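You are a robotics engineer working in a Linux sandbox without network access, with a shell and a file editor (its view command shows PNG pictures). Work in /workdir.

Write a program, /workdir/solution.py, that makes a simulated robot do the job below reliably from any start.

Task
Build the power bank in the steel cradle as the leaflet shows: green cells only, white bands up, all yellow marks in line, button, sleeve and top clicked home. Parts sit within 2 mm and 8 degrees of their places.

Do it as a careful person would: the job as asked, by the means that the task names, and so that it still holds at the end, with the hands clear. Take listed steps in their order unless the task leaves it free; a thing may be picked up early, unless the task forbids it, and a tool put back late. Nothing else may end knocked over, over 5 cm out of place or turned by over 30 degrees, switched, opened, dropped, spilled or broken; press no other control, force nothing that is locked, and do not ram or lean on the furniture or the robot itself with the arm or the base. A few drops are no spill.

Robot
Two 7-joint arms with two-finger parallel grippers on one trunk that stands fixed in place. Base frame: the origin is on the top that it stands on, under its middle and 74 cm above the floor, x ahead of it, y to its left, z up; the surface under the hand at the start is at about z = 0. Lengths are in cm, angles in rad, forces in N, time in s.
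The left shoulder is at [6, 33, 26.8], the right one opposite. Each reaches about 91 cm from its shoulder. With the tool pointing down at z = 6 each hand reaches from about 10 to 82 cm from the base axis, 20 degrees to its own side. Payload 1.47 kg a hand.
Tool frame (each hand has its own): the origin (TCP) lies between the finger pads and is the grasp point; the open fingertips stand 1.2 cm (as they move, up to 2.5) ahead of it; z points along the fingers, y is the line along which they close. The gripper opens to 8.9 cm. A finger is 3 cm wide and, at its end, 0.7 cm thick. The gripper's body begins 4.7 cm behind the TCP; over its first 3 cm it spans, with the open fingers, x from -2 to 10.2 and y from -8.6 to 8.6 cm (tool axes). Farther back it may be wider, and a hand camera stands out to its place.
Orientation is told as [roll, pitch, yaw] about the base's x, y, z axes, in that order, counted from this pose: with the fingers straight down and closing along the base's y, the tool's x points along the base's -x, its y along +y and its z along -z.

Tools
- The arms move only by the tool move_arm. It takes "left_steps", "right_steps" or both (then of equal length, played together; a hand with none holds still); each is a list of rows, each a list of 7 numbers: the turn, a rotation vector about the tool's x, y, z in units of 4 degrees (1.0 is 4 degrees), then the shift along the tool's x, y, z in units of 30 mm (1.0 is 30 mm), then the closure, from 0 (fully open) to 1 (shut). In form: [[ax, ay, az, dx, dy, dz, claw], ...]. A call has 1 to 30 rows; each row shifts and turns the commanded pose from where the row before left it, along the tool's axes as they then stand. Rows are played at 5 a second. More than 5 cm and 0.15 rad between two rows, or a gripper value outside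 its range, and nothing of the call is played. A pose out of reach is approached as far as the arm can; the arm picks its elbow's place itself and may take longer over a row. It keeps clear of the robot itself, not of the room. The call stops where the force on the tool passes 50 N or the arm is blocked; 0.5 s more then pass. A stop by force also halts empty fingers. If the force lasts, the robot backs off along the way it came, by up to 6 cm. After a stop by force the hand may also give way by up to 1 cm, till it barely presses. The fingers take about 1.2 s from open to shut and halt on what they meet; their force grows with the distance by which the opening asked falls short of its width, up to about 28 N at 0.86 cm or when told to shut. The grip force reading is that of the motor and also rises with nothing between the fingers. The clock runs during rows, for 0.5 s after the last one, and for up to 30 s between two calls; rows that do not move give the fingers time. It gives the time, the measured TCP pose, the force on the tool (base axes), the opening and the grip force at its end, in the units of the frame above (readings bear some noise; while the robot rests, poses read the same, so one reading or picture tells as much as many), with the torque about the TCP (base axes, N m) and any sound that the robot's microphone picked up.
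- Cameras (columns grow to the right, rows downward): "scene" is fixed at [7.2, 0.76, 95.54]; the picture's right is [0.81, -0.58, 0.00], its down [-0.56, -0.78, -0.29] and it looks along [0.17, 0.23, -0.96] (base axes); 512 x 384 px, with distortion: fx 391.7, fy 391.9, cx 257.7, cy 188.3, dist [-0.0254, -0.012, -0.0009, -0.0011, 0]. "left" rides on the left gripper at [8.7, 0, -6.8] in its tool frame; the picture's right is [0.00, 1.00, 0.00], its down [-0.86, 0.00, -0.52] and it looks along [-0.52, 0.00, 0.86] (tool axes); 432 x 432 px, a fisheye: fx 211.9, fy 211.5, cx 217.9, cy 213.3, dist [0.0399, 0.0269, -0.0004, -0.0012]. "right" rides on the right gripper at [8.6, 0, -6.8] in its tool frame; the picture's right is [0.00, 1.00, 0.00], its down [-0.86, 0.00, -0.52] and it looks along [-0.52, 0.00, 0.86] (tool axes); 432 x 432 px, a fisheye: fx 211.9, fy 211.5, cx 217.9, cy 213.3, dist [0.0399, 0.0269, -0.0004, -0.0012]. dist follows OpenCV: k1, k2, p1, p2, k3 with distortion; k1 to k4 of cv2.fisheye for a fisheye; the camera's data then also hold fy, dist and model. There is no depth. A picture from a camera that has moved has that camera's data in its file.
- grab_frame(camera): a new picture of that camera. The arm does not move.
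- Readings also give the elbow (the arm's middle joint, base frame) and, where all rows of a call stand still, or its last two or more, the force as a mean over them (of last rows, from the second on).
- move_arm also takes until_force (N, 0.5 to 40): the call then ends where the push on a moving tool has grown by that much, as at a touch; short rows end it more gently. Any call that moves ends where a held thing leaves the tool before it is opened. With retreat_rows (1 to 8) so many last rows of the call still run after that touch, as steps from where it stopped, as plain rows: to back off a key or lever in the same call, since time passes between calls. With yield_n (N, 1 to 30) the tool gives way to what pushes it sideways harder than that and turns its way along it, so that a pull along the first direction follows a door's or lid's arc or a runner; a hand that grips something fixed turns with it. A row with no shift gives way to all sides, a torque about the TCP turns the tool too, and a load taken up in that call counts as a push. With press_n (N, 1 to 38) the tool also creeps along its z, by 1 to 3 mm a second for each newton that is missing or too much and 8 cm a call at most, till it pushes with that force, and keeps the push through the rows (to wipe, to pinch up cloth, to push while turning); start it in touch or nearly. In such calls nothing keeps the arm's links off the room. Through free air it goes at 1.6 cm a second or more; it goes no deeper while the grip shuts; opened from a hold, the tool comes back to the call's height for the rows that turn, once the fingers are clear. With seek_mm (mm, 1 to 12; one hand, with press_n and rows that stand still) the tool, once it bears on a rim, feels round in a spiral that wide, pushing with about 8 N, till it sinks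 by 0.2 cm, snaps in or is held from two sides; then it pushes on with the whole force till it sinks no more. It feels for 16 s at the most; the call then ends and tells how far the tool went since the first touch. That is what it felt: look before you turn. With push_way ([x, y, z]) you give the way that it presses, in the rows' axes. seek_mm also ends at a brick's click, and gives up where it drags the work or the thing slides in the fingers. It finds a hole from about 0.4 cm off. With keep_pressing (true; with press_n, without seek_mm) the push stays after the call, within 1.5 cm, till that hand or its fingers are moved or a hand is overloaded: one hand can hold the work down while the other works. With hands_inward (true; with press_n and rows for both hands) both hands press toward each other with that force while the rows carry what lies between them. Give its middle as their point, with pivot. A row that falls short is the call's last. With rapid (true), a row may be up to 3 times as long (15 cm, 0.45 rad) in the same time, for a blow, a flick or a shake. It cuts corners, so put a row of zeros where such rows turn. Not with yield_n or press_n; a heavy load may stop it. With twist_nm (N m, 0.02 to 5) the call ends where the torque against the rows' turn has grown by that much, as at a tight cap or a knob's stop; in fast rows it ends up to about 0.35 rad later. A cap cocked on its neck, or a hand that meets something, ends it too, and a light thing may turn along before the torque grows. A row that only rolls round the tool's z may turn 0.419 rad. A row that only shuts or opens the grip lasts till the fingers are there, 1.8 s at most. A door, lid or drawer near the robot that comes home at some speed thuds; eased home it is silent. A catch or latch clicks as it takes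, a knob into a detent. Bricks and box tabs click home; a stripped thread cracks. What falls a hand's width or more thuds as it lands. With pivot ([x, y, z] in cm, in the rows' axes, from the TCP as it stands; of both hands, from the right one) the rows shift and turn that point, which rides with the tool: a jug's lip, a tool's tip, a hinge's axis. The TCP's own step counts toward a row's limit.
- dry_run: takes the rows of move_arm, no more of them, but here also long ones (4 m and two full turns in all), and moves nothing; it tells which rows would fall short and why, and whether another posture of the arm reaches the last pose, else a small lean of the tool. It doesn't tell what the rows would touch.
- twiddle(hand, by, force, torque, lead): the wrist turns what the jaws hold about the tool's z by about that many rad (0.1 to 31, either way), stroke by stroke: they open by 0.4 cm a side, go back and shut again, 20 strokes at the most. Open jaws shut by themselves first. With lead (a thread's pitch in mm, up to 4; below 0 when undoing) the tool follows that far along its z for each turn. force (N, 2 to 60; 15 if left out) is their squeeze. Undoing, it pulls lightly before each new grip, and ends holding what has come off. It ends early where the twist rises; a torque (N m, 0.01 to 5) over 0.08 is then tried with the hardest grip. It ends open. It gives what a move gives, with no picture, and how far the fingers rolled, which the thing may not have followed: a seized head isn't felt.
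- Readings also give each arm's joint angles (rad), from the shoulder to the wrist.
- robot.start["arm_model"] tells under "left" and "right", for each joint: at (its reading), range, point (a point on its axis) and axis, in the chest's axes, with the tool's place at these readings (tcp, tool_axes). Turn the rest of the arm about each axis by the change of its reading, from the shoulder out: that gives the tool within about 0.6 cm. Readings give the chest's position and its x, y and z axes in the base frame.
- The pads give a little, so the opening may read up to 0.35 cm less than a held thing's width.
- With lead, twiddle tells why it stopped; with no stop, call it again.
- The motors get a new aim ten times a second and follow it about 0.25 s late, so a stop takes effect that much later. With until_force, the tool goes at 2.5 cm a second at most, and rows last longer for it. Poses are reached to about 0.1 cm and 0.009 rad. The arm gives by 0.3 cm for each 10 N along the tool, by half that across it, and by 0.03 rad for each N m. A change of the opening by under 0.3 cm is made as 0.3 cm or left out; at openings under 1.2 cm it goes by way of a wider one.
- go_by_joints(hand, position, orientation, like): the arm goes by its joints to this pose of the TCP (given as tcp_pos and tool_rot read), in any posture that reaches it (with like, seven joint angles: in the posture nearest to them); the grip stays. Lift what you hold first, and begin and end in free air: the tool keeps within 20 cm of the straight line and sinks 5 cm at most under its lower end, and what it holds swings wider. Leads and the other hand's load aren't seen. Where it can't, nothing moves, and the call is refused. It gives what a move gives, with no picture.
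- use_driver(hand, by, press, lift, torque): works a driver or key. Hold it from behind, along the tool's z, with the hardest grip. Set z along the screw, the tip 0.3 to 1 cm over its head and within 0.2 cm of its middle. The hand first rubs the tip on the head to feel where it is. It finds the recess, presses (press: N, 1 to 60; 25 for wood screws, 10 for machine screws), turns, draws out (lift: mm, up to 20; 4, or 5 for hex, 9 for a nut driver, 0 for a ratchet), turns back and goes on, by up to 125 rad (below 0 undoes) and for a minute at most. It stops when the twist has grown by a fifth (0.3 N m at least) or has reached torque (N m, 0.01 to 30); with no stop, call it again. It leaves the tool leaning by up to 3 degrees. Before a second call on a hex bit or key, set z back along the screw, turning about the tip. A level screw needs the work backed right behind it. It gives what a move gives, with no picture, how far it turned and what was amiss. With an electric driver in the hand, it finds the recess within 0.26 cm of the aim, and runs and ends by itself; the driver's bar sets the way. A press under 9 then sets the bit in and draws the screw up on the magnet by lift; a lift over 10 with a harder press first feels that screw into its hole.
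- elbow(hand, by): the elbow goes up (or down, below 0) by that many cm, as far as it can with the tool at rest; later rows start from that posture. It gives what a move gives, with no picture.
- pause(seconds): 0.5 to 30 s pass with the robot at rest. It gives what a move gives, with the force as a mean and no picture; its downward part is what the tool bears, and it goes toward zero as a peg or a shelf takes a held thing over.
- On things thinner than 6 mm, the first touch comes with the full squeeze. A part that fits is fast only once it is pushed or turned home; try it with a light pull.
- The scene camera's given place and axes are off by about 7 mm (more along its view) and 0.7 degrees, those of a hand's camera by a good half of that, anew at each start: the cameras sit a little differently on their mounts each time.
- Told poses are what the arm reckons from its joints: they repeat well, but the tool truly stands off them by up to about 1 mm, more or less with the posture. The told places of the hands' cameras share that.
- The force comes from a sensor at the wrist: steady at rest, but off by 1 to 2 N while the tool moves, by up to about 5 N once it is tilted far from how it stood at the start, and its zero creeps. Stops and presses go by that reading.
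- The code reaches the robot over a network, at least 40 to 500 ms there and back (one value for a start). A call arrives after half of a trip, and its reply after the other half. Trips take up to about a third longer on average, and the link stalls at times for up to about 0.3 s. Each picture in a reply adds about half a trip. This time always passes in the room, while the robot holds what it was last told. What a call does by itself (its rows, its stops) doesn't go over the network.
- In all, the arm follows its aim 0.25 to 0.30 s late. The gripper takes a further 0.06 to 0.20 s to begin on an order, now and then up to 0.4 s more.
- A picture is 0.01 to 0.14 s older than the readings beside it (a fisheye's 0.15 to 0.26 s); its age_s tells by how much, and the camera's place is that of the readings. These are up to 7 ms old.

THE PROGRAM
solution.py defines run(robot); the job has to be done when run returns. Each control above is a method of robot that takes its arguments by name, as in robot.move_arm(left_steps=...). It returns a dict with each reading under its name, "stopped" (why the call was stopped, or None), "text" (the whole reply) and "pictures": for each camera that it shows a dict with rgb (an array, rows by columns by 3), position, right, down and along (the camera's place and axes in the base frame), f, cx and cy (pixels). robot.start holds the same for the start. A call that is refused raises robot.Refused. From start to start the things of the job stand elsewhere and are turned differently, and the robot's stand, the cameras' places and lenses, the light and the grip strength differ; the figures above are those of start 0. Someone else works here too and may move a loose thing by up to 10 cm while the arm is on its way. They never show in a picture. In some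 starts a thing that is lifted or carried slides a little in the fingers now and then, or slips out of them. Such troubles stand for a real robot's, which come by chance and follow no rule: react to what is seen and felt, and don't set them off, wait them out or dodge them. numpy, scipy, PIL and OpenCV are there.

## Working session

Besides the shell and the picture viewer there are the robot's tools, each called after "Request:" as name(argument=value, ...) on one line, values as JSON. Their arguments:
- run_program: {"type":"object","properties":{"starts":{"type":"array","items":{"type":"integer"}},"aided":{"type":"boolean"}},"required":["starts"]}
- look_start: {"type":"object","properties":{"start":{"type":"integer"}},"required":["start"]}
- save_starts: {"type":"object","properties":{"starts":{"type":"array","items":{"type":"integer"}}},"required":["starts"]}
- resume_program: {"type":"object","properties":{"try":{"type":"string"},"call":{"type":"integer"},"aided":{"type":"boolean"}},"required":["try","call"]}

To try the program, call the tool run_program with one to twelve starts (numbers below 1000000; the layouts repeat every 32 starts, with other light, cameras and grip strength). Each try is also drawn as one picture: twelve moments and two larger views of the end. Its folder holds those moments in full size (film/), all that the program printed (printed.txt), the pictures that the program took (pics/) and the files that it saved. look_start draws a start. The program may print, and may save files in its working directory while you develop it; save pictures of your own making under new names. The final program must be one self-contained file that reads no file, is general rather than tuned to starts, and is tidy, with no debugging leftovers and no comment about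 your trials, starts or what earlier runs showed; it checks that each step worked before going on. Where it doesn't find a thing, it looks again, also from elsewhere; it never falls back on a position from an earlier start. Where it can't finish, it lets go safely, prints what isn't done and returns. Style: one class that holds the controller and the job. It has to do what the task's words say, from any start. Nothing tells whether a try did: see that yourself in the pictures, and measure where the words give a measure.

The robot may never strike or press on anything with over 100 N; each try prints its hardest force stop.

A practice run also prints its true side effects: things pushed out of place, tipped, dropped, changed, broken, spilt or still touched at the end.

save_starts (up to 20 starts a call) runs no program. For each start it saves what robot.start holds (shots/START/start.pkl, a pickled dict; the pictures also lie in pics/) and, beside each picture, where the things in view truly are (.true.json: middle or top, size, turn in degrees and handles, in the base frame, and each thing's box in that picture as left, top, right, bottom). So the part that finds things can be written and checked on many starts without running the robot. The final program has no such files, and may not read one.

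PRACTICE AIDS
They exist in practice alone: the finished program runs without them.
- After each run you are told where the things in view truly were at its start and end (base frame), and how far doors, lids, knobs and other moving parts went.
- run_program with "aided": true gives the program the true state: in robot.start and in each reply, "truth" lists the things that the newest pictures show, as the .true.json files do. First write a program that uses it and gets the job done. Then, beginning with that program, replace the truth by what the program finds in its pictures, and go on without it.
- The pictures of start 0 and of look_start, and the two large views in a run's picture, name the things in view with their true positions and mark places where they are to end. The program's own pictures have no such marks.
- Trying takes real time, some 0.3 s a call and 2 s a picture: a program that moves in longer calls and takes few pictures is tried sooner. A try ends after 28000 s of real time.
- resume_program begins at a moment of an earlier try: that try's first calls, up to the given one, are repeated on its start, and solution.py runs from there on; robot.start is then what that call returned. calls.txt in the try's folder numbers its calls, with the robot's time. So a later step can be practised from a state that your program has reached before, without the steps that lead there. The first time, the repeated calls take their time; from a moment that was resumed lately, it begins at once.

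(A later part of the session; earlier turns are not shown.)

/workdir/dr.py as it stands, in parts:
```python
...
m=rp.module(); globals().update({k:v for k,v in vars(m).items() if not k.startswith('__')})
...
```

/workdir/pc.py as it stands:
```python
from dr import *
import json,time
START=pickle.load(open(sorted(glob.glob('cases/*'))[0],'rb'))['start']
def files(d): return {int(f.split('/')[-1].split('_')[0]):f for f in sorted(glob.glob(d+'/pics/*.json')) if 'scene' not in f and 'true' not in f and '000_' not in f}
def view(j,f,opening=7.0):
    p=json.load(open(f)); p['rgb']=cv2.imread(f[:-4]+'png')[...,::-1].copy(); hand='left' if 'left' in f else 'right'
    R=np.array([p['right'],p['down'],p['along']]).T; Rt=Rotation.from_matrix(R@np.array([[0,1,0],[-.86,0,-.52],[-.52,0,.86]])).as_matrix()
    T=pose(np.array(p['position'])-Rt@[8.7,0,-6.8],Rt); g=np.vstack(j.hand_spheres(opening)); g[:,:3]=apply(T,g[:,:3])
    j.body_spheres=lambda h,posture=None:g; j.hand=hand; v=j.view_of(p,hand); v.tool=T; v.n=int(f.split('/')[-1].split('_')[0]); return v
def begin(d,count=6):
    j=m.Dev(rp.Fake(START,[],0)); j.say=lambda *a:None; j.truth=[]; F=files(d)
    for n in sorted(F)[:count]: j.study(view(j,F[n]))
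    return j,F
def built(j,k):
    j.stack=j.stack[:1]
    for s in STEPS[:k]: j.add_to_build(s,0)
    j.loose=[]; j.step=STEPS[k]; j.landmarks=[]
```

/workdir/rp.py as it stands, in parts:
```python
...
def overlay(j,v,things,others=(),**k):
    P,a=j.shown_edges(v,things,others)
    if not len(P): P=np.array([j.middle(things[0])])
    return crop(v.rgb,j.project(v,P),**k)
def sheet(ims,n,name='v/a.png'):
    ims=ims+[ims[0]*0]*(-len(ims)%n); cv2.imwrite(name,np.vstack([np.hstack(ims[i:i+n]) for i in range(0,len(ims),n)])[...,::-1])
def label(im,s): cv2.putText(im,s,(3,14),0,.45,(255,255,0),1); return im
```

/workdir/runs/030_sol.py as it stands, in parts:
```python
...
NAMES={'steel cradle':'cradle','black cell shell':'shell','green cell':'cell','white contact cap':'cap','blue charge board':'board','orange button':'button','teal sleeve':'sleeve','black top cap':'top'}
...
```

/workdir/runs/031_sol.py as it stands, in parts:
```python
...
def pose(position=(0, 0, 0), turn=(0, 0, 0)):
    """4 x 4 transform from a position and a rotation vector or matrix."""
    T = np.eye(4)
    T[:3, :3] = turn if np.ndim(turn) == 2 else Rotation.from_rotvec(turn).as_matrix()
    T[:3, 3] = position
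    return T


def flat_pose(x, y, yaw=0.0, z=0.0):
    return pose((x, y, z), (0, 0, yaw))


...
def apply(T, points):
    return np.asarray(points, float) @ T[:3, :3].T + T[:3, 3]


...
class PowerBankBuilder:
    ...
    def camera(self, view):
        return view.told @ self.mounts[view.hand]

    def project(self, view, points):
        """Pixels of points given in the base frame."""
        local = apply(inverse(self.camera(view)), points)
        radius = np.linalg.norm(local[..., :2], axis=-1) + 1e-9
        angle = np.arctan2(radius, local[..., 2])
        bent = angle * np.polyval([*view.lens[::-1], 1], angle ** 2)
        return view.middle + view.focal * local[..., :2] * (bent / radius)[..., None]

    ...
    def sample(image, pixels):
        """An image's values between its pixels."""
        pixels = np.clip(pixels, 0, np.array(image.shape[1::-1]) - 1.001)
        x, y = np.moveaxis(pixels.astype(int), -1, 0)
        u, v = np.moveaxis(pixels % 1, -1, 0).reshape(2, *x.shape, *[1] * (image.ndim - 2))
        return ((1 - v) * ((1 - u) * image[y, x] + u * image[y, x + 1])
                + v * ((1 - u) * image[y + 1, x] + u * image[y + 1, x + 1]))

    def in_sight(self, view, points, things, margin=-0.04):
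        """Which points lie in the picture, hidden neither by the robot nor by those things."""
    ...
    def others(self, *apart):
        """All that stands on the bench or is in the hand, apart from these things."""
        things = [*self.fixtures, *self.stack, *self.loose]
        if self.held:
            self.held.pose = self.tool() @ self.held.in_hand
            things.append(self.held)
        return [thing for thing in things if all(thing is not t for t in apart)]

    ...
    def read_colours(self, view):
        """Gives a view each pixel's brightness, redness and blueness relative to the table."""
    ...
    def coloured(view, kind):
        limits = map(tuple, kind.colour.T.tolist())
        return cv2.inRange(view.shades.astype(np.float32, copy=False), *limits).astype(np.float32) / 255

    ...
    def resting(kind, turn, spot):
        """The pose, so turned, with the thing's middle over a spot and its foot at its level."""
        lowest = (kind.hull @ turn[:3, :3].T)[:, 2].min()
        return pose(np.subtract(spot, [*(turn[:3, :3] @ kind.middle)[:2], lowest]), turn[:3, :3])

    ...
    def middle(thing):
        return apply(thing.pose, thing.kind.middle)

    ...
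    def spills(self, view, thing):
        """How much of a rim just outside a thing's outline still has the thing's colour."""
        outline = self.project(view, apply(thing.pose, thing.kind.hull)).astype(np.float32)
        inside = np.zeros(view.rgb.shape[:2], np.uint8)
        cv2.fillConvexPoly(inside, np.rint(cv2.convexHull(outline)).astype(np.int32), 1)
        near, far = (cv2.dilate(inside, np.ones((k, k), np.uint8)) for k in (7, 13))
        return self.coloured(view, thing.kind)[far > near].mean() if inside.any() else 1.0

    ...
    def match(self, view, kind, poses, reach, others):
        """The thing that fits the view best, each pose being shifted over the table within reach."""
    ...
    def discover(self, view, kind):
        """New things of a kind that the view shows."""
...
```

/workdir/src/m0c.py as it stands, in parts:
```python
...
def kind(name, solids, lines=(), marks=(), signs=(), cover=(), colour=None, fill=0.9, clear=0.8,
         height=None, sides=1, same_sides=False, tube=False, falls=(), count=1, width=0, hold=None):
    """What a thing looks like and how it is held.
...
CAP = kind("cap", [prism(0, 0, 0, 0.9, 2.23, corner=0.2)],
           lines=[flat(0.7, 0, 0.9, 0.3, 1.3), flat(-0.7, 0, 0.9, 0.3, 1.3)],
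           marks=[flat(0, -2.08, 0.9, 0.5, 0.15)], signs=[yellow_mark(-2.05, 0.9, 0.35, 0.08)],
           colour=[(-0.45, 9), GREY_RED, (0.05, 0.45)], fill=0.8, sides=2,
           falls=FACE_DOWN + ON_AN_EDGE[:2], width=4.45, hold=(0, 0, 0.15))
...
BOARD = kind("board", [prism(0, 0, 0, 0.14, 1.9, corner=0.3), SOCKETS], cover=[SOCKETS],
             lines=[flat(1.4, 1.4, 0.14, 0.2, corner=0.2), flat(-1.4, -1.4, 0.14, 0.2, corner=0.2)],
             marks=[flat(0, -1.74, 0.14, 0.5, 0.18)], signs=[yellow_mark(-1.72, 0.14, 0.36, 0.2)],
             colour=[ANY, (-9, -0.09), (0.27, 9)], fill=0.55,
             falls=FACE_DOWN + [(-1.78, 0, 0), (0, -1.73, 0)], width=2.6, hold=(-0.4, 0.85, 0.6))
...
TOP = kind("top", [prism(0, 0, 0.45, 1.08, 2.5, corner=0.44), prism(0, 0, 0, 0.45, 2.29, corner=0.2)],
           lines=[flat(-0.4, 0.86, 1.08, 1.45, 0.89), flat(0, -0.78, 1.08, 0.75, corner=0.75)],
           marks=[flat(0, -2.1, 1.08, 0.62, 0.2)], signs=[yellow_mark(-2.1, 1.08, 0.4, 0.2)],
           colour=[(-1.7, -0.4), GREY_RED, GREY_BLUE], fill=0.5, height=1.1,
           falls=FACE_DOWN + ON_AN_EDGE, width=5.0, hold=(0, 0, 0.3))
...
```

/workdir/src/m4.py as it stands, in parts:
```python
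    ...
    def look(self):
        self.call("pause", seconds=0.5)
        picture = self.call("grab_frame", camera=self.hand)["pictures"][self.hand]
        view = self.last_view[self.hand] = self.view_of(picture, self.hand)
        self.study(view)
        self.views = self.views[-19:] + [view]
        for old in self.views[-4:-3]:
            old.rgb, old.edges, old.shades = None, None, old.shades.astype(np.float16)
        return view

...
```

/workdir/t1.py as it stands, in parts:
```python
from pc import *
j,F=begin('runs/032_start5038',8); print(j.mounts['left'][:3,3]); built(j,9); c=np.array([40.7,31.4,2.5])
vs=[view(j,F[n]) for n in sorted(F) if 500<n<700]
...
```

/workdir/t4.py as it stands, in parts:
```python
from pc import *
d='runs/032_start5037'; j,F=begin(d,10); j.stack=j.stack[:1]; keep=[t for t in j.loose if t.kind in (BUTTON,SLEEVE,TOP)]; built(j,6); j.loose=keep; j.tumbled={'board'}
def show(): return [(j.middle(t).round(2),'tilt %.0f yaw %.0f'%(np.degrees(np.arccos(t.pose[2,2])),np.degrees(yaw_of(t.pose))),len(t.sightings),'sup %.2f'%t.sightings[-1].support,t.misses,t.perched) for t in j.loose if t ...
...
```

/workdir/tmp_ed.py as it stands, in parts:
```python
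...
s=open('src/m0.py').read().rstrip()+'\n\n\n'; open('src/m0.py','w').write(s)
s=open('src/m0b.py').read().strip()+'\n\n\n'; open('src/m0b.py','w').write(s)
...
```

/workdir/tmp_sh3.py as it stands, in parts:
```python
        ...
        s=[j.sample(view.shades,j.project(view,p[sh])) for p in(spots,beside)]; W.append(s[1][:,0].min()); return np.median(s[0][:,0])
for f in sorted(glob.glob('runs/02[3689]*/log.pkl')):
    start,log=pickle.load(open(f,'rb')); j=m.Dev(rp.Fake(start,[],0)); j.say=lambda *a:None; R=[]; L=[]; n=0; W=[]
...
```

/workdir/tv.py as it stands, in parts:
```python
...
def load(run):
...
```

```bash
cd /workdir && cat > t5.py <<'E'
from pc import *
import sys
def grabs(d): return sorted(files(d))
def true_at(d,name,tilt):
    start,log=pickle.load(open(d+'/log.pkl','rb')); p=0; r=[]
    for c,a,x in log:
        if c=='grab_frame':
            p+=1
            r+=[(p,t['centre']) for t in x['truth'] if m.NAMES.get(t['name'])==name and abs(t['tilt']-tilt)<3 and t['centre'][2]<2.6]
    return r
def test(d,kind,k,c,a,b,most=9):
    j,F=begin(d,8); built(j,k); c=np.array(c); print('##',d,kind.name,c); cnt=0
    for n in sorted(F):
        if not a<=n<=b: continue
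        if np.linalg.norm(c-json.load(open(F[n]))['position'])>32: continue
        v=view(j,F[n],6)
        if not j.in_sight(v,c+[[0,0,.6],[1,1,0],[-1,-1,0],[1,-1,0],[-1,1,0]],j.others()).all(): continue
        j.read_colours(v); t0=time.time(); s=[]; rests=kind.rests; j.tumbled={kind.name}
        for rest in rests:
            kind.rests=[rest]; r=[t for t in j.discover(v,kind) if np.linalg.norm((j.middle(t)-c)[:2])<3]; t=max(r,key=lambda t:t.quality,default=None)
            s.append('%.2f/%.2f'%(t.quality,t.sightings[0].support) if t else '    -    ')
        kind.rests=rests; print(n,'d%2.0f'%np.linalg.norm(j.camera(v)[:3,3]-c),' '.join(s),'%.1fs'%(time.time()-t0),flush=True); cnt+=1
        if cnt>=most: break
def dev(d,kind,k,tilt,after=0):
    r=[x for x in true_at(d,kind.name,tilt) if x[0]>after]; G=grabs(d); c=r[0][1]; r=[x for x in r if np.linalg.norm(np.subtract(x[1],c))<.2]
    test(d,kind,k,c,G[r[0][0]-1],G[r[-1][0]-1])
if sys.argv[1]=='0':
    test('runs/032_start5038',TOP,9,(40.7,31.4,2.5),520,800,12); test('runs/032_start5037',BOARD,6,(22.1,3.2,1),510,680); test('runs/032_start5037',BOARD,6,(42,21,1.7),700,1000); dev('runs/029_start3047',BOARD,6,0,44)
else:
    dev('runs/030_start4018',BOARD,6,103); dev('runs/030_start4025',BOARD,6,98); dev('runs/027_start2033',BOARD,6,180); dev('runs/029_start3034',CAP,5,169)
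E
(python3 t5.py 0 > o0.txt 2>&1 & python3 t5.py 1 > o1.txt 2>&1; wait); cat o0.txt o1.txt
```

```text
## runs/032_start5038 top [40.7 31.4  2.5]
521 d32     -         -     0.49/0.44 0.44/0.39 0.56/0.49 0.50/0.44 4.0s
524 d23 0.36/0.29 0.33/0.25 0.53/0.47 0.70/0.60 0.71/0.61 0.71/0.61 6.6s
532 d23 0.43/0.34 0.40/0.29 0.53/0.47 0.53/0.47 0.53/0.46 0.53/0.46 8.8s
556 d32 0.25/0.37 0.27/0.34 0.20/0.43 0.22/0.46 0.19/0.42 0.24/0.30 5.3s
562 d26 0.26/0.21 0.27/0.21 0.95/0.80 0.92/0.78 0.92/0.77 0.94/0.79 5.2s
585 d30     -         -     0.19/0.33 0.19/0.32 0.15/0.29 0.12/0.31 5.1s
591 d29     -         -     0.24/0.39 0.05/0.81 0.25/0.41 0.24/0.40 5.0s
594 d22 0.24/0.19 0.27/0.21 0.43/0.39 0.49/0.43 0.59/0.51 0.39/0.35 7.4s
607 d26 0.41/0.46 0.27/0.39 0.36/0.44 0.40/0.53 0.38/0.47 0.33/0.31 3.8s
618 d29     -         -     0.32/0.31 0.33/0.32 0.36/0.33 0.33/0.32 6.3s
642 d26 0.29/0.37     -     0.37/0.44 0.30/0.45 0.35/0.43 0.28/0.36 7.4s
652 d26 0.42/0.54     -     0.36/0.44 0.37/0.45 0.28/0.43 0.31/0.41 7.8s
## runs/032_start5037 board [22.1  3.2  1. ]
521 d23 0.81/0.65 1.06/0.71 0.81/0.69 0.50/0.44 1.8s
527 d26 0.88/0.70 1.11/0.74 0.84/0.71 0.71/0.61 1.6s
533 d16 0.45/0.36 0.91/0.65 0.26/0.25 0.34/0.31 1.6s
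537 d22 0.74/0.59 0.83/0.56 0.65/0.59 0.59/0.55 1.7s
542 d18 0.61/0.49 0.90/0.61 0.27/0.25 0.36/0.33 1.7s
545 d15     -         -         -         -     5.6s
548 d15 0.12/0.34     -         -         -     0.9s
553 d25 0.76/0.60 1.14/0.91 0.60/0.52 0.41/0.56 1.7s
557 d28 0.74/0.59 0.95/0.64 0.72/0.62 0.71/0.61 1.8s
## runs/032_start5037 board [42.  21.   1.7]
700 d20 0.10/0.35 0.09/0.19 0.90/0.83 0.61/0.53 1.7s
717 d28 0.00/0.33 0.59/0.66 0.92/0.78 0.70/0.60 1.9s
764 d30 0.26/0.29 0.50/0.38 0.78/0.66 0.58/0.50 1.7s
767 d30     -         -         -         -     0.1s
794 d28     -     0.71/0.49 1.12/0.93 0.80/0.68 1.6s
821 d26 0.00/0.25 0.21/0.40 0.62/0.54 0.57/0.50 1.7s
878 d32 0.45/0.36 0.39/0.40 0.80/0.68 0.58/0.50 1.6s
886 d24 0.02/0.15 0.10/0.34 0.80/0.68 0.75/0.64 1.6s
909 d20     -         -     0.89/0.85 0.82/0.70 0.8s
## runs/029_start3047 board [47.  44.7  0.8]
255 d17 1.06/0.85 1.12/0.75 0.42/0.38 0.35/0.32 1.5s
258 d14 0.98/0.78 0.77/0.59 0.25/0.35 0.18/0.29 3.2s
263 d23 1.04/0.83 1.02/0.69 0.81/0.69 0.81/0.69 1.7s
268 d19 1.11/0.89 0.99/0.67 0.57/0.50 0.54/0.47 1.6s
271 d14 1.05/0.84 1.07/0.71 0.56/0.50 0.49/0.45 1.7s
274 d12 0.90/0.72 0.88/0.60 0.37/0.34 0.45/0.40 1.8s
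278 d12 0.80/0.64 0.80/0.54 0.41/0.39 0.54/0.52 2.0s
## runs/030_start4018 board [26.8 58.7  1.7]
443 d30 0.22/0.31 0.81/0.55 0.82/0.69 0.81/0.69 1.6s
450 d29 0.31/0.25 0.34/0.26 0.58/0.51 0.59/0.51 1.1s
463 d25 0.46/0.37 0.70/0.48 0.58/0.51 0.29/0.27 1.1s
466 d26     -         -         -         -     0.0s
469 d21 0.24/0.21 0.52/0.37 0.98/0.83 0.59/0.51 1.3s
481 d27 0.27/0.22 0.98/0.66 1.00/0.84 0.87/0.74 1.2s
485 d24 0.00/0.22 0.32/0.56 0.75/0.64 0.61/0.53 1.1s
489 d23 0.24/0.22 0.37/0.63 0.59/0.51 0.41/0.37 1.1s
501 d31 0.50/0.40 0.84/0.57 0.98/0.82 0.95/0.80 1.2s
## runs/030_start4025 board [56.1 42.7  1.8]
281 d28 0.27/0.38 0.15/0.30 0.62/0.54 0.64/0.56 1.1s
289 d28 0.33/0.26 0.23/0.41 0.44/0.39 0.94/0.84 1.1s
293 d23 0.49/0.39 0.89/0.60 1.15/0.96 1.18/0.99 1.4s
296 d28     -     0.73/0.50 0.39/0.76 0.47/0.72 1.4s
299 d20 0.08/0.15 0.04/0.11 0.58/0.57 0.80/0.68 1.2s
302 d25     -         -         -         -     0.0s
306 d28 0.22/0.26 1.09/0.73 0.83/0.70 1.17/0.98 1.2s
309 d28 0.09/0.19 0.21/0.32 0.53/0.47 0.91/0.77 1.1s
312 d27     -         -         -         -     0.0s
Traceback (most recent call last):
  File "/workdir/t5.py", line 30, in <module>
    dev('runs/030_start4018',BOARD,6,103); dev('runs/030_start4025',BOARD,6,98); dev('runs/027_start2033',BOARD,6,180); dev('runs/029_start3034',CAP,5,169)
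                                                                                 ~~~^^^^^^^^^^^^^^^^^^^^^^^^^^^^^^^^^^
  File "/workdir/t5.py", line 26, in dev
    test(d,kind,k,c,G[r[0][0]-1],G[r[-1][0]-1])
                    ~^^^^^^^^^^^
IndexError: list index out of range
```

```bash
cd /workdir && cat > t6.py <<'E'
from pc import *
j,F=begin('runs/032_start5038',8); built(j,9); c=np.array([40.7,31.4,2.5]); ims=[]
for n in (524,532,562,591,594,607,618,642,652,698):
    v=view(j,F[n],6); j.read_colours(v)
    poses=[j.resting(TOP,flat_pose(0,0,y)@T,c*(1,1,0)) for T,_ in TOP.rests[2:] for y in np.arange(48)*np.pi/24]
    poses=[T for T in poses if T[:3,2]@(0.98,-0.18,0)>0.97]
    t=j.match(v,TOP,poses,0.6,j.others()); ims.append(rp.label(rp.overlay(j,v,[t],j.others(),size=250),'%d %.2f f%.2f sp%.2f'%(n,t.sightings[0].support,t.fill,j.spills(v,t))))
    print(n,j.middle(t),t.pose[:3,2])
rp.sheet(ims,5)
d='runs/027_start2033'; j,F=begin(d,8); built(j,6); G=sorted(F)
for p,l in ((51,(9.78,1.45)),(52,(9.78,1.45)),(53,(9.78,1.45)),(54,(9.78,1.45)),(55,(9.78,1.45)),(58,(-12.24,-8.23)),(59,(-12.24,-8.23)),(60,(-12.24,-8.23)),(61,(-12.24,-8.23))):
    v=view(j,F[G[p-1]],5.2); j.read_colours(v); c=apply(j.stack[0].pose,(*l,0)); s=[]
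    for T,span in BOARD.rests:
        t=j.match(v,BOARD,[j.resting(BOARD,flat_pose(0,0,y)@T,c) for y in np.arange(48)*np.pi/24],1.5,j.others())
        s.append('%.2f share %.2f'%(t.sightings[0].support,j.sample(j.coloured(v,BOARD),j.project(v,apply(t.pose,BOARD.inner))).mean()) if t else '-')
    print(p,s)
E
python3 t6.py
```

```text
524 [40.68 31.4   2.5 ] [ 0.99 -0.17  0.  ]
532 [41.07 31.34  2.5 ] [ 0.92 -0.4   0.  ]
562 [41.01 31.18  2.5 ] [ 1.   -0.03  0.  ]
591 [40.64 31.33  2.5 ] [ 0.99 -0.16  0.  ]
594 [41.08 31.4   2.5 ] [ 1.   -0.05  0.  ]
607 [41.02 31.28  2.5 ] [ 1.   -0.03  0.  ]
618 [41.16 31.12  2.5 ] [ 0.96 -0.29  0.  ]
642 [40.93 31.18  2.5 ] [1.   0.04 0.  ]
652 [40.91 31.42  2.5 ] [ 0.94 -0.35  0.  ]
698 [40.72 31.3   2.5 ] [ 0.98 -0.18  0.  ]Traceback (most recent call last):
  File "/workdir/t6.py", line 10, in <module>
    d='runs/027_start2033'; j,F=begin(d,8); built(j,6); G=sorted(F)
                                            ~~~~~^^^^^
  File "/workdir/pc.py", line 16, in built
    for s in STEPS[:k]: j.add_to_build(s,0)
                        ~~~~~~~~~~~~~~^^^^^
  File "/workdir/solution.py", line 2079, in add_to_build
    def add_to_build(self,step,turn): super().add_to_build(step,turn); self.say('  ADD',step.kind.name,step.seat[:2,3])
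                                      ~~~~~~~~~~~~~~~~~~~~^^^^^^^^^^^
  File "/workdir/solution.py", line 1593, in add_to_build
    seat = self.seat_of(step) @ flat_pose(0, 0, turn)
           ~~~~~~~~~~~~^^^^^^
  File "/workdir/solution.py", line 1513, in seat_of
    guide = next(thing for thing in self.stack if thing.kind is step.on)
StopIteration
```

View /workdir/v/a.png

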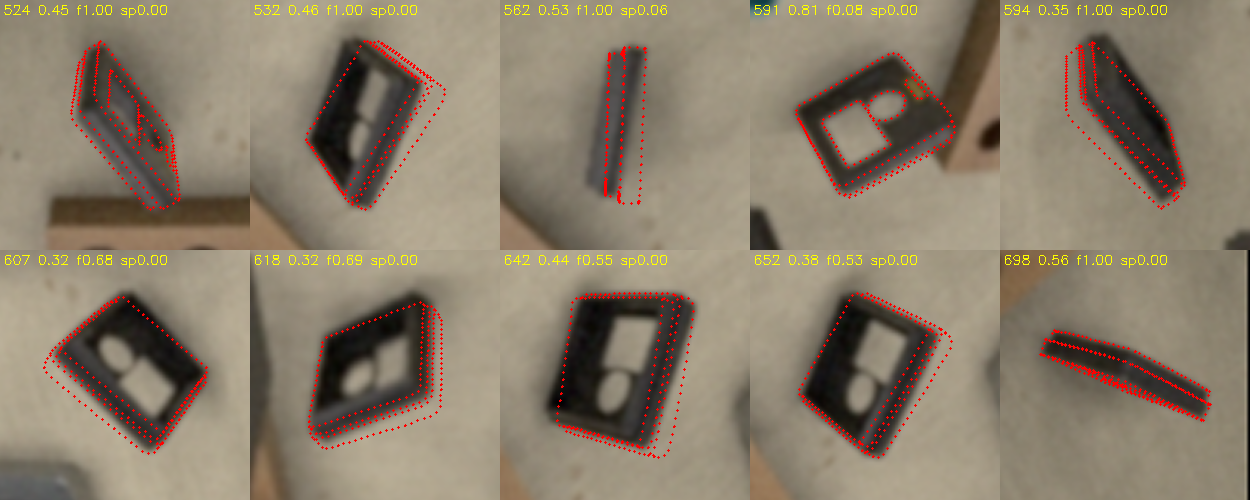

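```bash
cd /workdir && ls && wc -l src/*.py && cat src/m3.py
```

```text
G.pkl
all
at.py
body.py
c1.txt
c2.txt
cam.py
cases
chk.py
cover.py
dev.py
dg.py
dr.py
ed.py
ev.py
final.py
gaps.py
geo.py
gs.py
kin.py
lay.py
lib.py
mk.py
mk_test.py
mkflip.py
mont.py
moves.pkl
o0.txt
o1.txt
ov.py
pc.py
pics
resume.json
rp.py
runs
seq.py
shots
solution.py
src
src_v15
src_v19
src_v22
src_v24
src_v26
src_v27
src_v28
st.pkl
start0
t1.py
t2.py
t3.py
t3_0.pkl
t3_1.pkl
t4.py
t5.py
t6.py
t_drop.py
t_flip.py
t_reach.py
t_resume.py
t_self.py
tcol.py
td.py
td2.py
tgeo.py
tk.py
tmp_a.py
tmp_b.py
tmp_b2.py
tmp_c.py
tmp_d.py
tmp_e.py
tmp_e1.py
tmp_e2.py
tmp_e3.py
tmp_ed.py
tmp_f.py
tmp_g.py
tmp_h.py
tmp_i.py
tmp_j.py
tmp_k.py
tmp_l.py
tmp_list.py
tmp_m.py
tmp_n.py
tmp_o.py
tmp_p.py
tmp_q.py
tmp_r.py
tmp_rp.py
tmp_s.py
tmp_seek.py
tmp_sh.py
tmp_sh2.py
tmp_sh3.py
tmp_slips.py
tmp_vote.py
tv.py
v
x1.py
x2.py
x3.py
x4.py
x5.py
x6.py
x7.py
x8.py
    29 src/init.py
    94 src/m0.py
    28 src/m0b.py
   119 src/m0c.py
   371 src/m1.py
   165 src/m2.py
   292 src/m3.py
    64 src/m3b.py
   666 src/m4.py
   200 src/m5.py
  2028 total

    # ------------------------------------------------------------------ finding things

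    def others(self, *apart):
        """All that stands on the bench or is in the hand, apart from these things."""
        things = [*self.fixtures, *self.stack, *self.loose]
        if self.held:
            self.held.pose = self.tool() @ self.held.in_hand
            things.append(self.held)
        return [thing for thing in things if all(thing is not t for t in apart)]

    def ground(self, spacing):
        """A grid over the part of the table where things may lie."""
        frame, spans = np.eye(4), ((8, 80), (-65, 65))
        if self.stack:
            frame, spans = self.stack[0].pose, ((-27.5, 32), (-38, 26))
        xs, ys = np.meshgrid(*(np.arange(*span, spacing) for span in spans))
        return apply(frame, np.stack([xs, ys, 0 * xs], -1))

    def read_colours(self, view):
        """Gives a view each pixel's brightness, redness and blueness relative to the table."""
        logs = np.log(view.rgb + 8)
        shades = np.stack([logs.mean(2), logs[..., 0] - logs[..., 1], logs[..., 2] - logs[..., 1]], 2)
        spots = self.ground(1.5).reshape(-1, 3)
        spots = spots[np.linalg.norm(spots - view.told[:3, 3], axis=1) < 1.8 * view.told[2, 3] + 8]
        spots = spots[self.in_sight(view, spots, self.others())]
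        if len(spots) > 40:
            seen = self.sample(shades, self.project(view, spots))
            low, high = np.percentile(seen[:, 2], (5, 25))
            table = np.median(seen[(seen[:, 2] >= low) & (seen[:, 2] <= high)], axis=0)
            alike = (np.abs(seen - table) < (0.6, 0.05, 0.05)).all(1)
            self.table_colour[view.hand] = np.median(seen[alike], axis=0) if alike.any() else table
        table = self.table_colour.get(view.hand, np.median(shades, (0, 1)))
        view.shades = (shades - table).astype(np.float32)

    @staticmethod
    def coloured(view, kind):
        limits = map(tuple, kind.colour.T.tolist())
        return cv2.inRange(view.shades.astype(np.float32, copy=False), *limits).astype(np.float32) / 255

    @staticmethod
    def resting(kind, turn, spot):
        """The pose, so turned, with the thing's middle over a spot and its foot at its level."""
        lowest = (kind.hull @ turn[:3, :3].T)[:, 2].min()
        return pose(np.subtract(spot, [*(turn[:3, :3] @ kind.middle)[:2], lowest]), turn[:3, :3])

    @staticmethod
    def middle(thing):
        return apply(thing.pose, thing.kind.middle)

    def distance(self, view, thing):
        return np.linalg.norm(self.middle(thing) - self.camera(view)[:3, 3])

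    def filled(self, view, thing, others):
        """How much of a thing's inside is in sight, and how much of that has its colour."""
        inner = apply(thing.pose, thing.kind.inner)
        seen = self.in_sight(view, inner, others)
        bare = seen & self.in_sight(view, inner, [Record(kind=thing.kind.cover, pose=thing.pose)])
        share = self.sample(self.coloured(view, thing.kind), self.project(view, inner[bare]))
        return seen.mean(), min(1.0, share.mean() / thing.kind.fill) if len(share) > 4 else 0.5

    def spills(self, view, thing):
        """How much of a rim just outside a thing's outline still has the thing's colour."""
        outline = self.project(view, apply(thing.pose, thing.kind.hull)).astype(np.float32)
        inside = np.zeros(view.rgb.shape[:2], np.uint8)
        cv2.fillConvexPoly(inside, np.rint(cv2.convexHull(outline)).astype(np.int32), 1)
        near, far = (cv2.dilate(inside, np.ones((k, k), np.uint8)) for k in (7, 13))
        return self.coloured(view, thing.kind)[far > near].mean() if inside.any() else 1.0

    def scan(self, view, colour, thing, shifts, others):
        """How well a view's edges and colour suit a thing after each shift; None if it is hidden."""
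        edge, across = self.shown_edges(view, [thing], others)
        inner = apply(thing.pose, thing.kind.inner[::3])
        inner = inner[self.in_sight(view, inner, others)]
        if len(edge) < 12 or len(inner) < 4:
            return None
        edge, across = edge[::1 + len(edge) // 110], across[::1 + len(edge) // 110]
        points = np.vstack([edge, inner])
        rates = self.pixel_rates(view, points, np.eye(4))[..., :shifts.shape[1]]
        pixels = self.project(view, points) + (rates @ shifts.T).transpose(2, 0, 1)
        x, y = np.clip(np.rint(pixels), 0, view.size - 1).astype(int).transpose(2, 0, 1)
        way = np.rint(np.arctan2(across[:, 1], across[:, 0]) * 8 / np.pi).astype(int) % 8
        score = view.edges[way, y[:, :len(edge)], x[:, :len(edge)]].mean(1, dtype=np.float32)
        share = colour[y[:, len(edge):], x[:, len(edge):]].mean(1)
        return score + 0.5 * np.minimum(share / thing.kind.fill, 1)

    def match(self, view, kind, poses, reach, others):
        """The thing that fits the view best, each pose being shifted over the table within reach."""
        colour, found = self.coloured(view, kind), []
        distance = np.linalg.norm(poses[0][:3, 3] - self.camera(view)[:3, 3])
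        steps = np.arange(0, reach, max(distance / 190, reach / (14 if len(poses) > 1 else 28)))
        shifts = np.array(list(itertools.product(np.r_[-steps[:0:-1], steps], repeat=2)))
        for guess in poses:
            score = self.scan(view, colour, Record(kind=kind, pose=guess), shifts, others)
            if score is not None:
                found.append((score.max(), flat_pose(*shifts[score.argmax()]) @ guess))
        best = None
        for _, guess in sorted(found, key=lambda entry: -entry[0])[:2]:
            thing = Record(kind=kind, pose=guess, sightings=[], misses=0, perched=False)
            frame = pose(self.middle(thing))
            upright = kind.round and abs(guess[2, 2]) > 0.7
            spread = [0.3, 0.3, 0.02, 0.003, 0.003, 1e-4 if upright else 0.08]
            seen = self.fit(view, [thing], frame, spread, others)
            if seen:
                x, y, *_, yaw = seen.change
                thing.pose = frame @ flat_pose(x, y, yaw) @ inverse(frame) @ guess
                thing.sightings, thing.fill = [seen], self.filled(view, thing, others)[1]
                thing.support = seen.support / kind.clear / (0.8 if guess[2, 2] < -0.5 else 1.0)
                thing.quality = seen.quality = thing.support * min(1.0, thing.fill / 0.8)
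                best = thing if best is None or thing.quality > best.quality else best
        return best

    def track(self, view, thing):
        """Adds a sighting of a known thing, or notes that it has been moved or is gone."""
        others, distance = self.others(thing), self.distance(view, thing)
        shown, fill = self.filled(view, thing, others)
        if shown < 0.3 or distance > 55:
            return
        settled = self.views_taken[view.hand] > 3 and len(thing.sightings) > 1
        plain = shown > 0.7 and distance < 35 and thing.kind is not CRADLE
        enough = np.interp(distance, (13, 20), (0.48, 0.65))  # close by, the hand's shadow dims it
        for reach in (0.25, 1.0) if settled else (2.0,):
            found = self.match(view, thing.kind, [thing.pose], reach, others)
            if found and found.support * min(1, 0.45 + found.fill) > enough:
                break
        else:
            thing.misses += plain * (1 if fill > 0.4 else 3)
            if thing.misses >= min(3, 1 + len(thing.sightings)):
                self.lose(thing)
            return
        if settled and np.linalg.norm(self.middle(found) - self.middle(thing)) > 0.25 + 0.015 * distance:
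            if not plain:
                return
            self.landmarks.append(Record(**vars(thing)))
            thing.sightings, thing.pose = [], found.pose
        thing.sightings, thing.misses = thing.sightings[-7:] + found.sightings, 0

    def lose(self, thing, radius=9.0):
        """Forgets where a thing is, and marks the table round its last place as worth a look."""
        self.loose = [t for t in self.loose if t is not thing]
        if len(thing.sightings) > 1:
            self.landmarks.append(thing)
            self.tumbled.add(thing.kind.name)
        gaps = np.linalg.norm(self.patches[:, :2] - self.middle(thing)[:2], axis=1)
        self.unseen = np.maximum(self.unseen, 0.03 + np.exp(-0.5 * (gaps / radius) ** 2))

    def likely_spots(self, view, kind, turn):
        """Places where the view has the colour of a thing so turned, and no known thing is."""
        extent = np.ptp(kind.hull @ turn[:3, :3].T, axis=0)
        ground, eye = self.ground(0.4), self.camera(view)[:3, 3]
        near = np.linalg.norm(ground - eye, axis=2) < (70 if kind is CRADLE else 30 + 3 * extent.max())
        colour, votes = self.coloured(view, kind), np.zeros(near.shape, np.float32)
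        heights = extent[2] * np.array([0.2, 0.5, 0.8] if extent[2] > 3 else [0.5])
        for height in heights:
            points = ground[near] + height * UP
            vote = self.sample(colour, self.project(view, points))
            behind = eye + (points[vote > 0] - eye) * eye[2] / (eye[2] - height)
            vote[vote > 0] *= (self.in_sight(view, points[vote > 0], self.fixtures[1:])
                               & self.in_sight(view, behind, self.others(*self.fixtures[1:]), 0.35))
            votes[near] += vote / len(heights)
        size = np.sqrt(extent[0] * extent[1]) / 0.4
        inside, around = (cv2.GaussianBlur(votes, (0, 0), k * size) for k in (0.3, 0.9))
        blobs = (inside - around) / kind.fill
        window = np.ones((2 * int(size / 2) + 3,) * 2, np.uint8)
        peaks = (blobs > 0.16) & (blobs == cv2.dilate(blobs, window))
        return ground[peaks][np.argsort(-blobs[peaks])][:kind.count + 2]

    def discover(self, view, kind):
        """New things of a kind that the view shows."""
        found, reach = [], 0.8 + 0.35 * np.ptp(kind.hull, axis=0).max()
        for turn, span in kind.rests[:None if kind.name in self.tumbled else 1]:
            yaws = np.arange(0, span, np.pi / 24) if span else [0.0]
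            for spot in self.likely_spots(view, kind, turn):
                poses = [self.resting(kind, flat_pose(0, 0, yaw) @ turn, spot) for yaw in yaws]
                thing = self.match(view, kind, poses, reach, self.others())
                if thing and self.filled(view, thing, self.others())[0] > 0.5:
                    thing.quality -= max(0.0, self.spills(view, thing) - 0.2) + 0.05 * (turn[2, 2] < 0.5)
                    found.append(thing)
        return found

    def overlap(self, a, b):
        """Whether either thing's middle part lies in the other."""
        def within(thing, other):
            points = apply(inverse(other.pose) @ thing.pose, thing.kind.inner)
            return any((points @ s.normals.T < s.limits + 0.1).all(1).any() for s in other.kind.solids)
        return within(a, b) or within(b, a)

    def evidence(self, view, thing, others):
        """How well a view bears out the signs of a thing in that pose; below 0 it belies them."""
        total = 0.0
        for mark in thing.kind.signs:
            spots, beside = apply(thing.pose, mark.spots), apply(thing.pose, mark.beside)
            towards = self.camera(view)[:3, 3] - spots
            facing = (towards * (mark.normals @ thing.pose[:3, :3].T)).sum(1)
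            width = mark.size * view.focal[0] * facing / (towards ** 2).sum(1)
            shown = self.in_sight(view, np.vstack([spots, beside]), [thing, *others])
            shown = shown.reshape(2, -1).all(0) & (width > 1.2)
            shown &= facing > 0.2 * np.linalg.norm(towards, axis=1)
            if shown.any():
                shades = [self.sample(view.shades, self.project(view, p[shown])) for p in (spots, beside)]
                contrast = np.median((shades[0] - (mark.plain or shades[1])) @ mark.mix)
                total += np.clip(contrast - 1, -1, 1) * min(1.0, (width[shown].max() - 1.2) / 2)
        return total

    def orient(self, thing):
        """Picks, among the poses with the same outline, the one that the signs bear out."""
        twins, others = thing.kind.twins, self.others(thing)
        poses = [thing.pose @ twin for twin in twins]
        scores = np.array([sum(self.evidence(seen.view, Record(kind=thing.kind, pose=T), others)
                               for seen in thing.sightings) for T in poses])
        # The top's outline shows its upper side; the sleeve's can only be kept in mind.
        expected = {"top": thing.pose[:3, 2], "sleeve": self.sleeve_up}.get(thing.kind.name, UP)
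        alike = np.array(poses)[:, :3, 2] @ expected
        scores = scores + 0.6 * alike * (np.abs(alike) > 0.5)
        best = int(np.argmax(scores - 1e-3 * np.arange(len(twins))))
        thing.pose = poses[best]
        for seen in thing.sightings:
            seen.points = apply(inverse(twins[best]), seen.points)
        rivals = [i for i, T in enumerate(poses) if i != best
                  and (thing.pose[2, 2] > 0.9 or T[:3, 2] @ thing.pose[:3, 2] < 0)]
        thing.margin = scores[best] - max(scores[rivals], default=-9)
        thing.rivals = [poses[i] for i in rivals if thing.kind.signs and scores[best] - scores[i] < 0.9]

    def place_leaflet(self, view):
        """Scores the leaflet's possible places by where the view shows paper and where table."""
        cradle = self.stack[0].pose
        spots = np.array(list(itertools.product(np.arange(-27, 30, 0.7), np.arange(12, 20, 0.4), [0])))
        seen = apply(cradle, spots)
        near = np.linalg.norm(seen - self.camera(view)[:3, 3], axis=1) < 45
        near &= self.in_sight(view, seen, self.others(*self.fixtures[1:]), 0.3)
        if near.any():
            shades = self.sample(view.shades, self.project(view, seen[near]))
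            paper = np.clip((shades[:, 2] - 0.06) / 0.04, -1, 1)
            eye = apply(inverse(cradle), self.camera(view)[:3, 3])
            for i, (y, yaw) in enumerate(LEAFLET_LINES):
                into = inverse(flat_pose(0, y, yaw) @ LEAFLET_LEAN)
                start, ends = apply(into, eye), apply(into, spots[near])
                behind = ends[:, 1] * start[1] < 0
                share = start[1] / (start[1] - ends[behind, 1])
                crossing = start[0] + share * (ends[behind, 0] - start[0])
                self.leaflet_scores[i] += (np.abs(crossing - LEAFLET_SHIFTS[:, None]) < 21) @ paper[behind]
        line, shift = np.nonzero(self.leaflet_scores >= self.leaflet_scores.max() - 8)
        nearest = cradle @ flat_pose(0, *min(LEAFLET_LINES[line].tolist()))
        self.fixtures = [Record(kind=BENCH, pose=cradle)]
        for x in {LEAFLET_SHIFTS[shift.min()], LEAFLET_SHIFTS[shift.max()]}:
            self.fixtures.append(Record(kind=LEAFLET, pose=nearest @ flat_pose(x, 0) @ LEAFLET_LEAN))

    def clearness(self, view, points, others):
        """How surely a view would show a small thing at each of these points (0..1)."""
        gaps = np.linalg.norm(points - self.camera(view)[:3, 3], axis=1)
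        return self.in_sight(view, points, others) * np.clip((40 - gaps) / 14, 0, 0.85)

    def place_cradle(self, view):
        """Takes the cradle from a view that plainly shows it and its mark, and maps the table by it."""
        found = [thing for thing in self.discover(view, CRADLE) if thing.quality > 0.7]
        for thing in found:
            self.orient(thing)
        found = [thing for thing in found if thing.margin > 0.5]
        if found:
            cradle = max(found, key=lambda thing: thing.quality)
            cradle.seat, self.stack = np.eye(4), [cradle]
            patches = self.ground(3.0).reshape(-1, 3)
            x, y, _ = apply(inverse(cradle.pose), patches).T
            taken = (np.maximum(abs(x), abs(y)) <= 5) | (abs(x - 18) <= 2.5) & (abs(y + 3.5) <= 11)
            self.patches = patches[((y < 15) | (x > 22)) & ~taken]
            self.unseen = np.exp(-0.5 * (np.linalg.norm(self.patches - cradle.pose[:3, 3], axis=1) / 20) ** 2)

    def study(self, view):
        """Brings all that is known of the bench up to date with a new view."""
        self.views_taken[view.hand] += 1
        self.read_colours(view)
        if self.stack:
            self.track(view, self.stack[0])
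        else:
            self.place_cradle(view)
        if not self.stack:
            return
        self.place_leaflet(view)
        for thing in list(self.loose):
            self.track(view, thing)
        wanted = [k for k in PARTS if sum(t.kind is k for t in self.others(*self.loose)) < k.count]
        found = [t for t in self.loose if len(t.sightings) < 2 and t.sightings[-1].view is not view]
        self.loose = [thing for thing in self.loose if all(thing is not t for t in found)]
        found += [thing for k in wanted for thing in self.discover(view, k)]
        for thing in sorted(found, key=lambda thing: -thing.quality):
            if thing.quality > 0.7 and not any(self.overlap(thing, t) for t in self.others()):
                self.loose.append(thing)
        self.adjust([self.stack[0], *self.loose, *self.landmarks])
        for thing in self.loose:
            if thing.sightings[-1].view is view:
                self.orient(thing)
        self.unseen *= 1 - self.clearness(view, self.patches, self.others())
```

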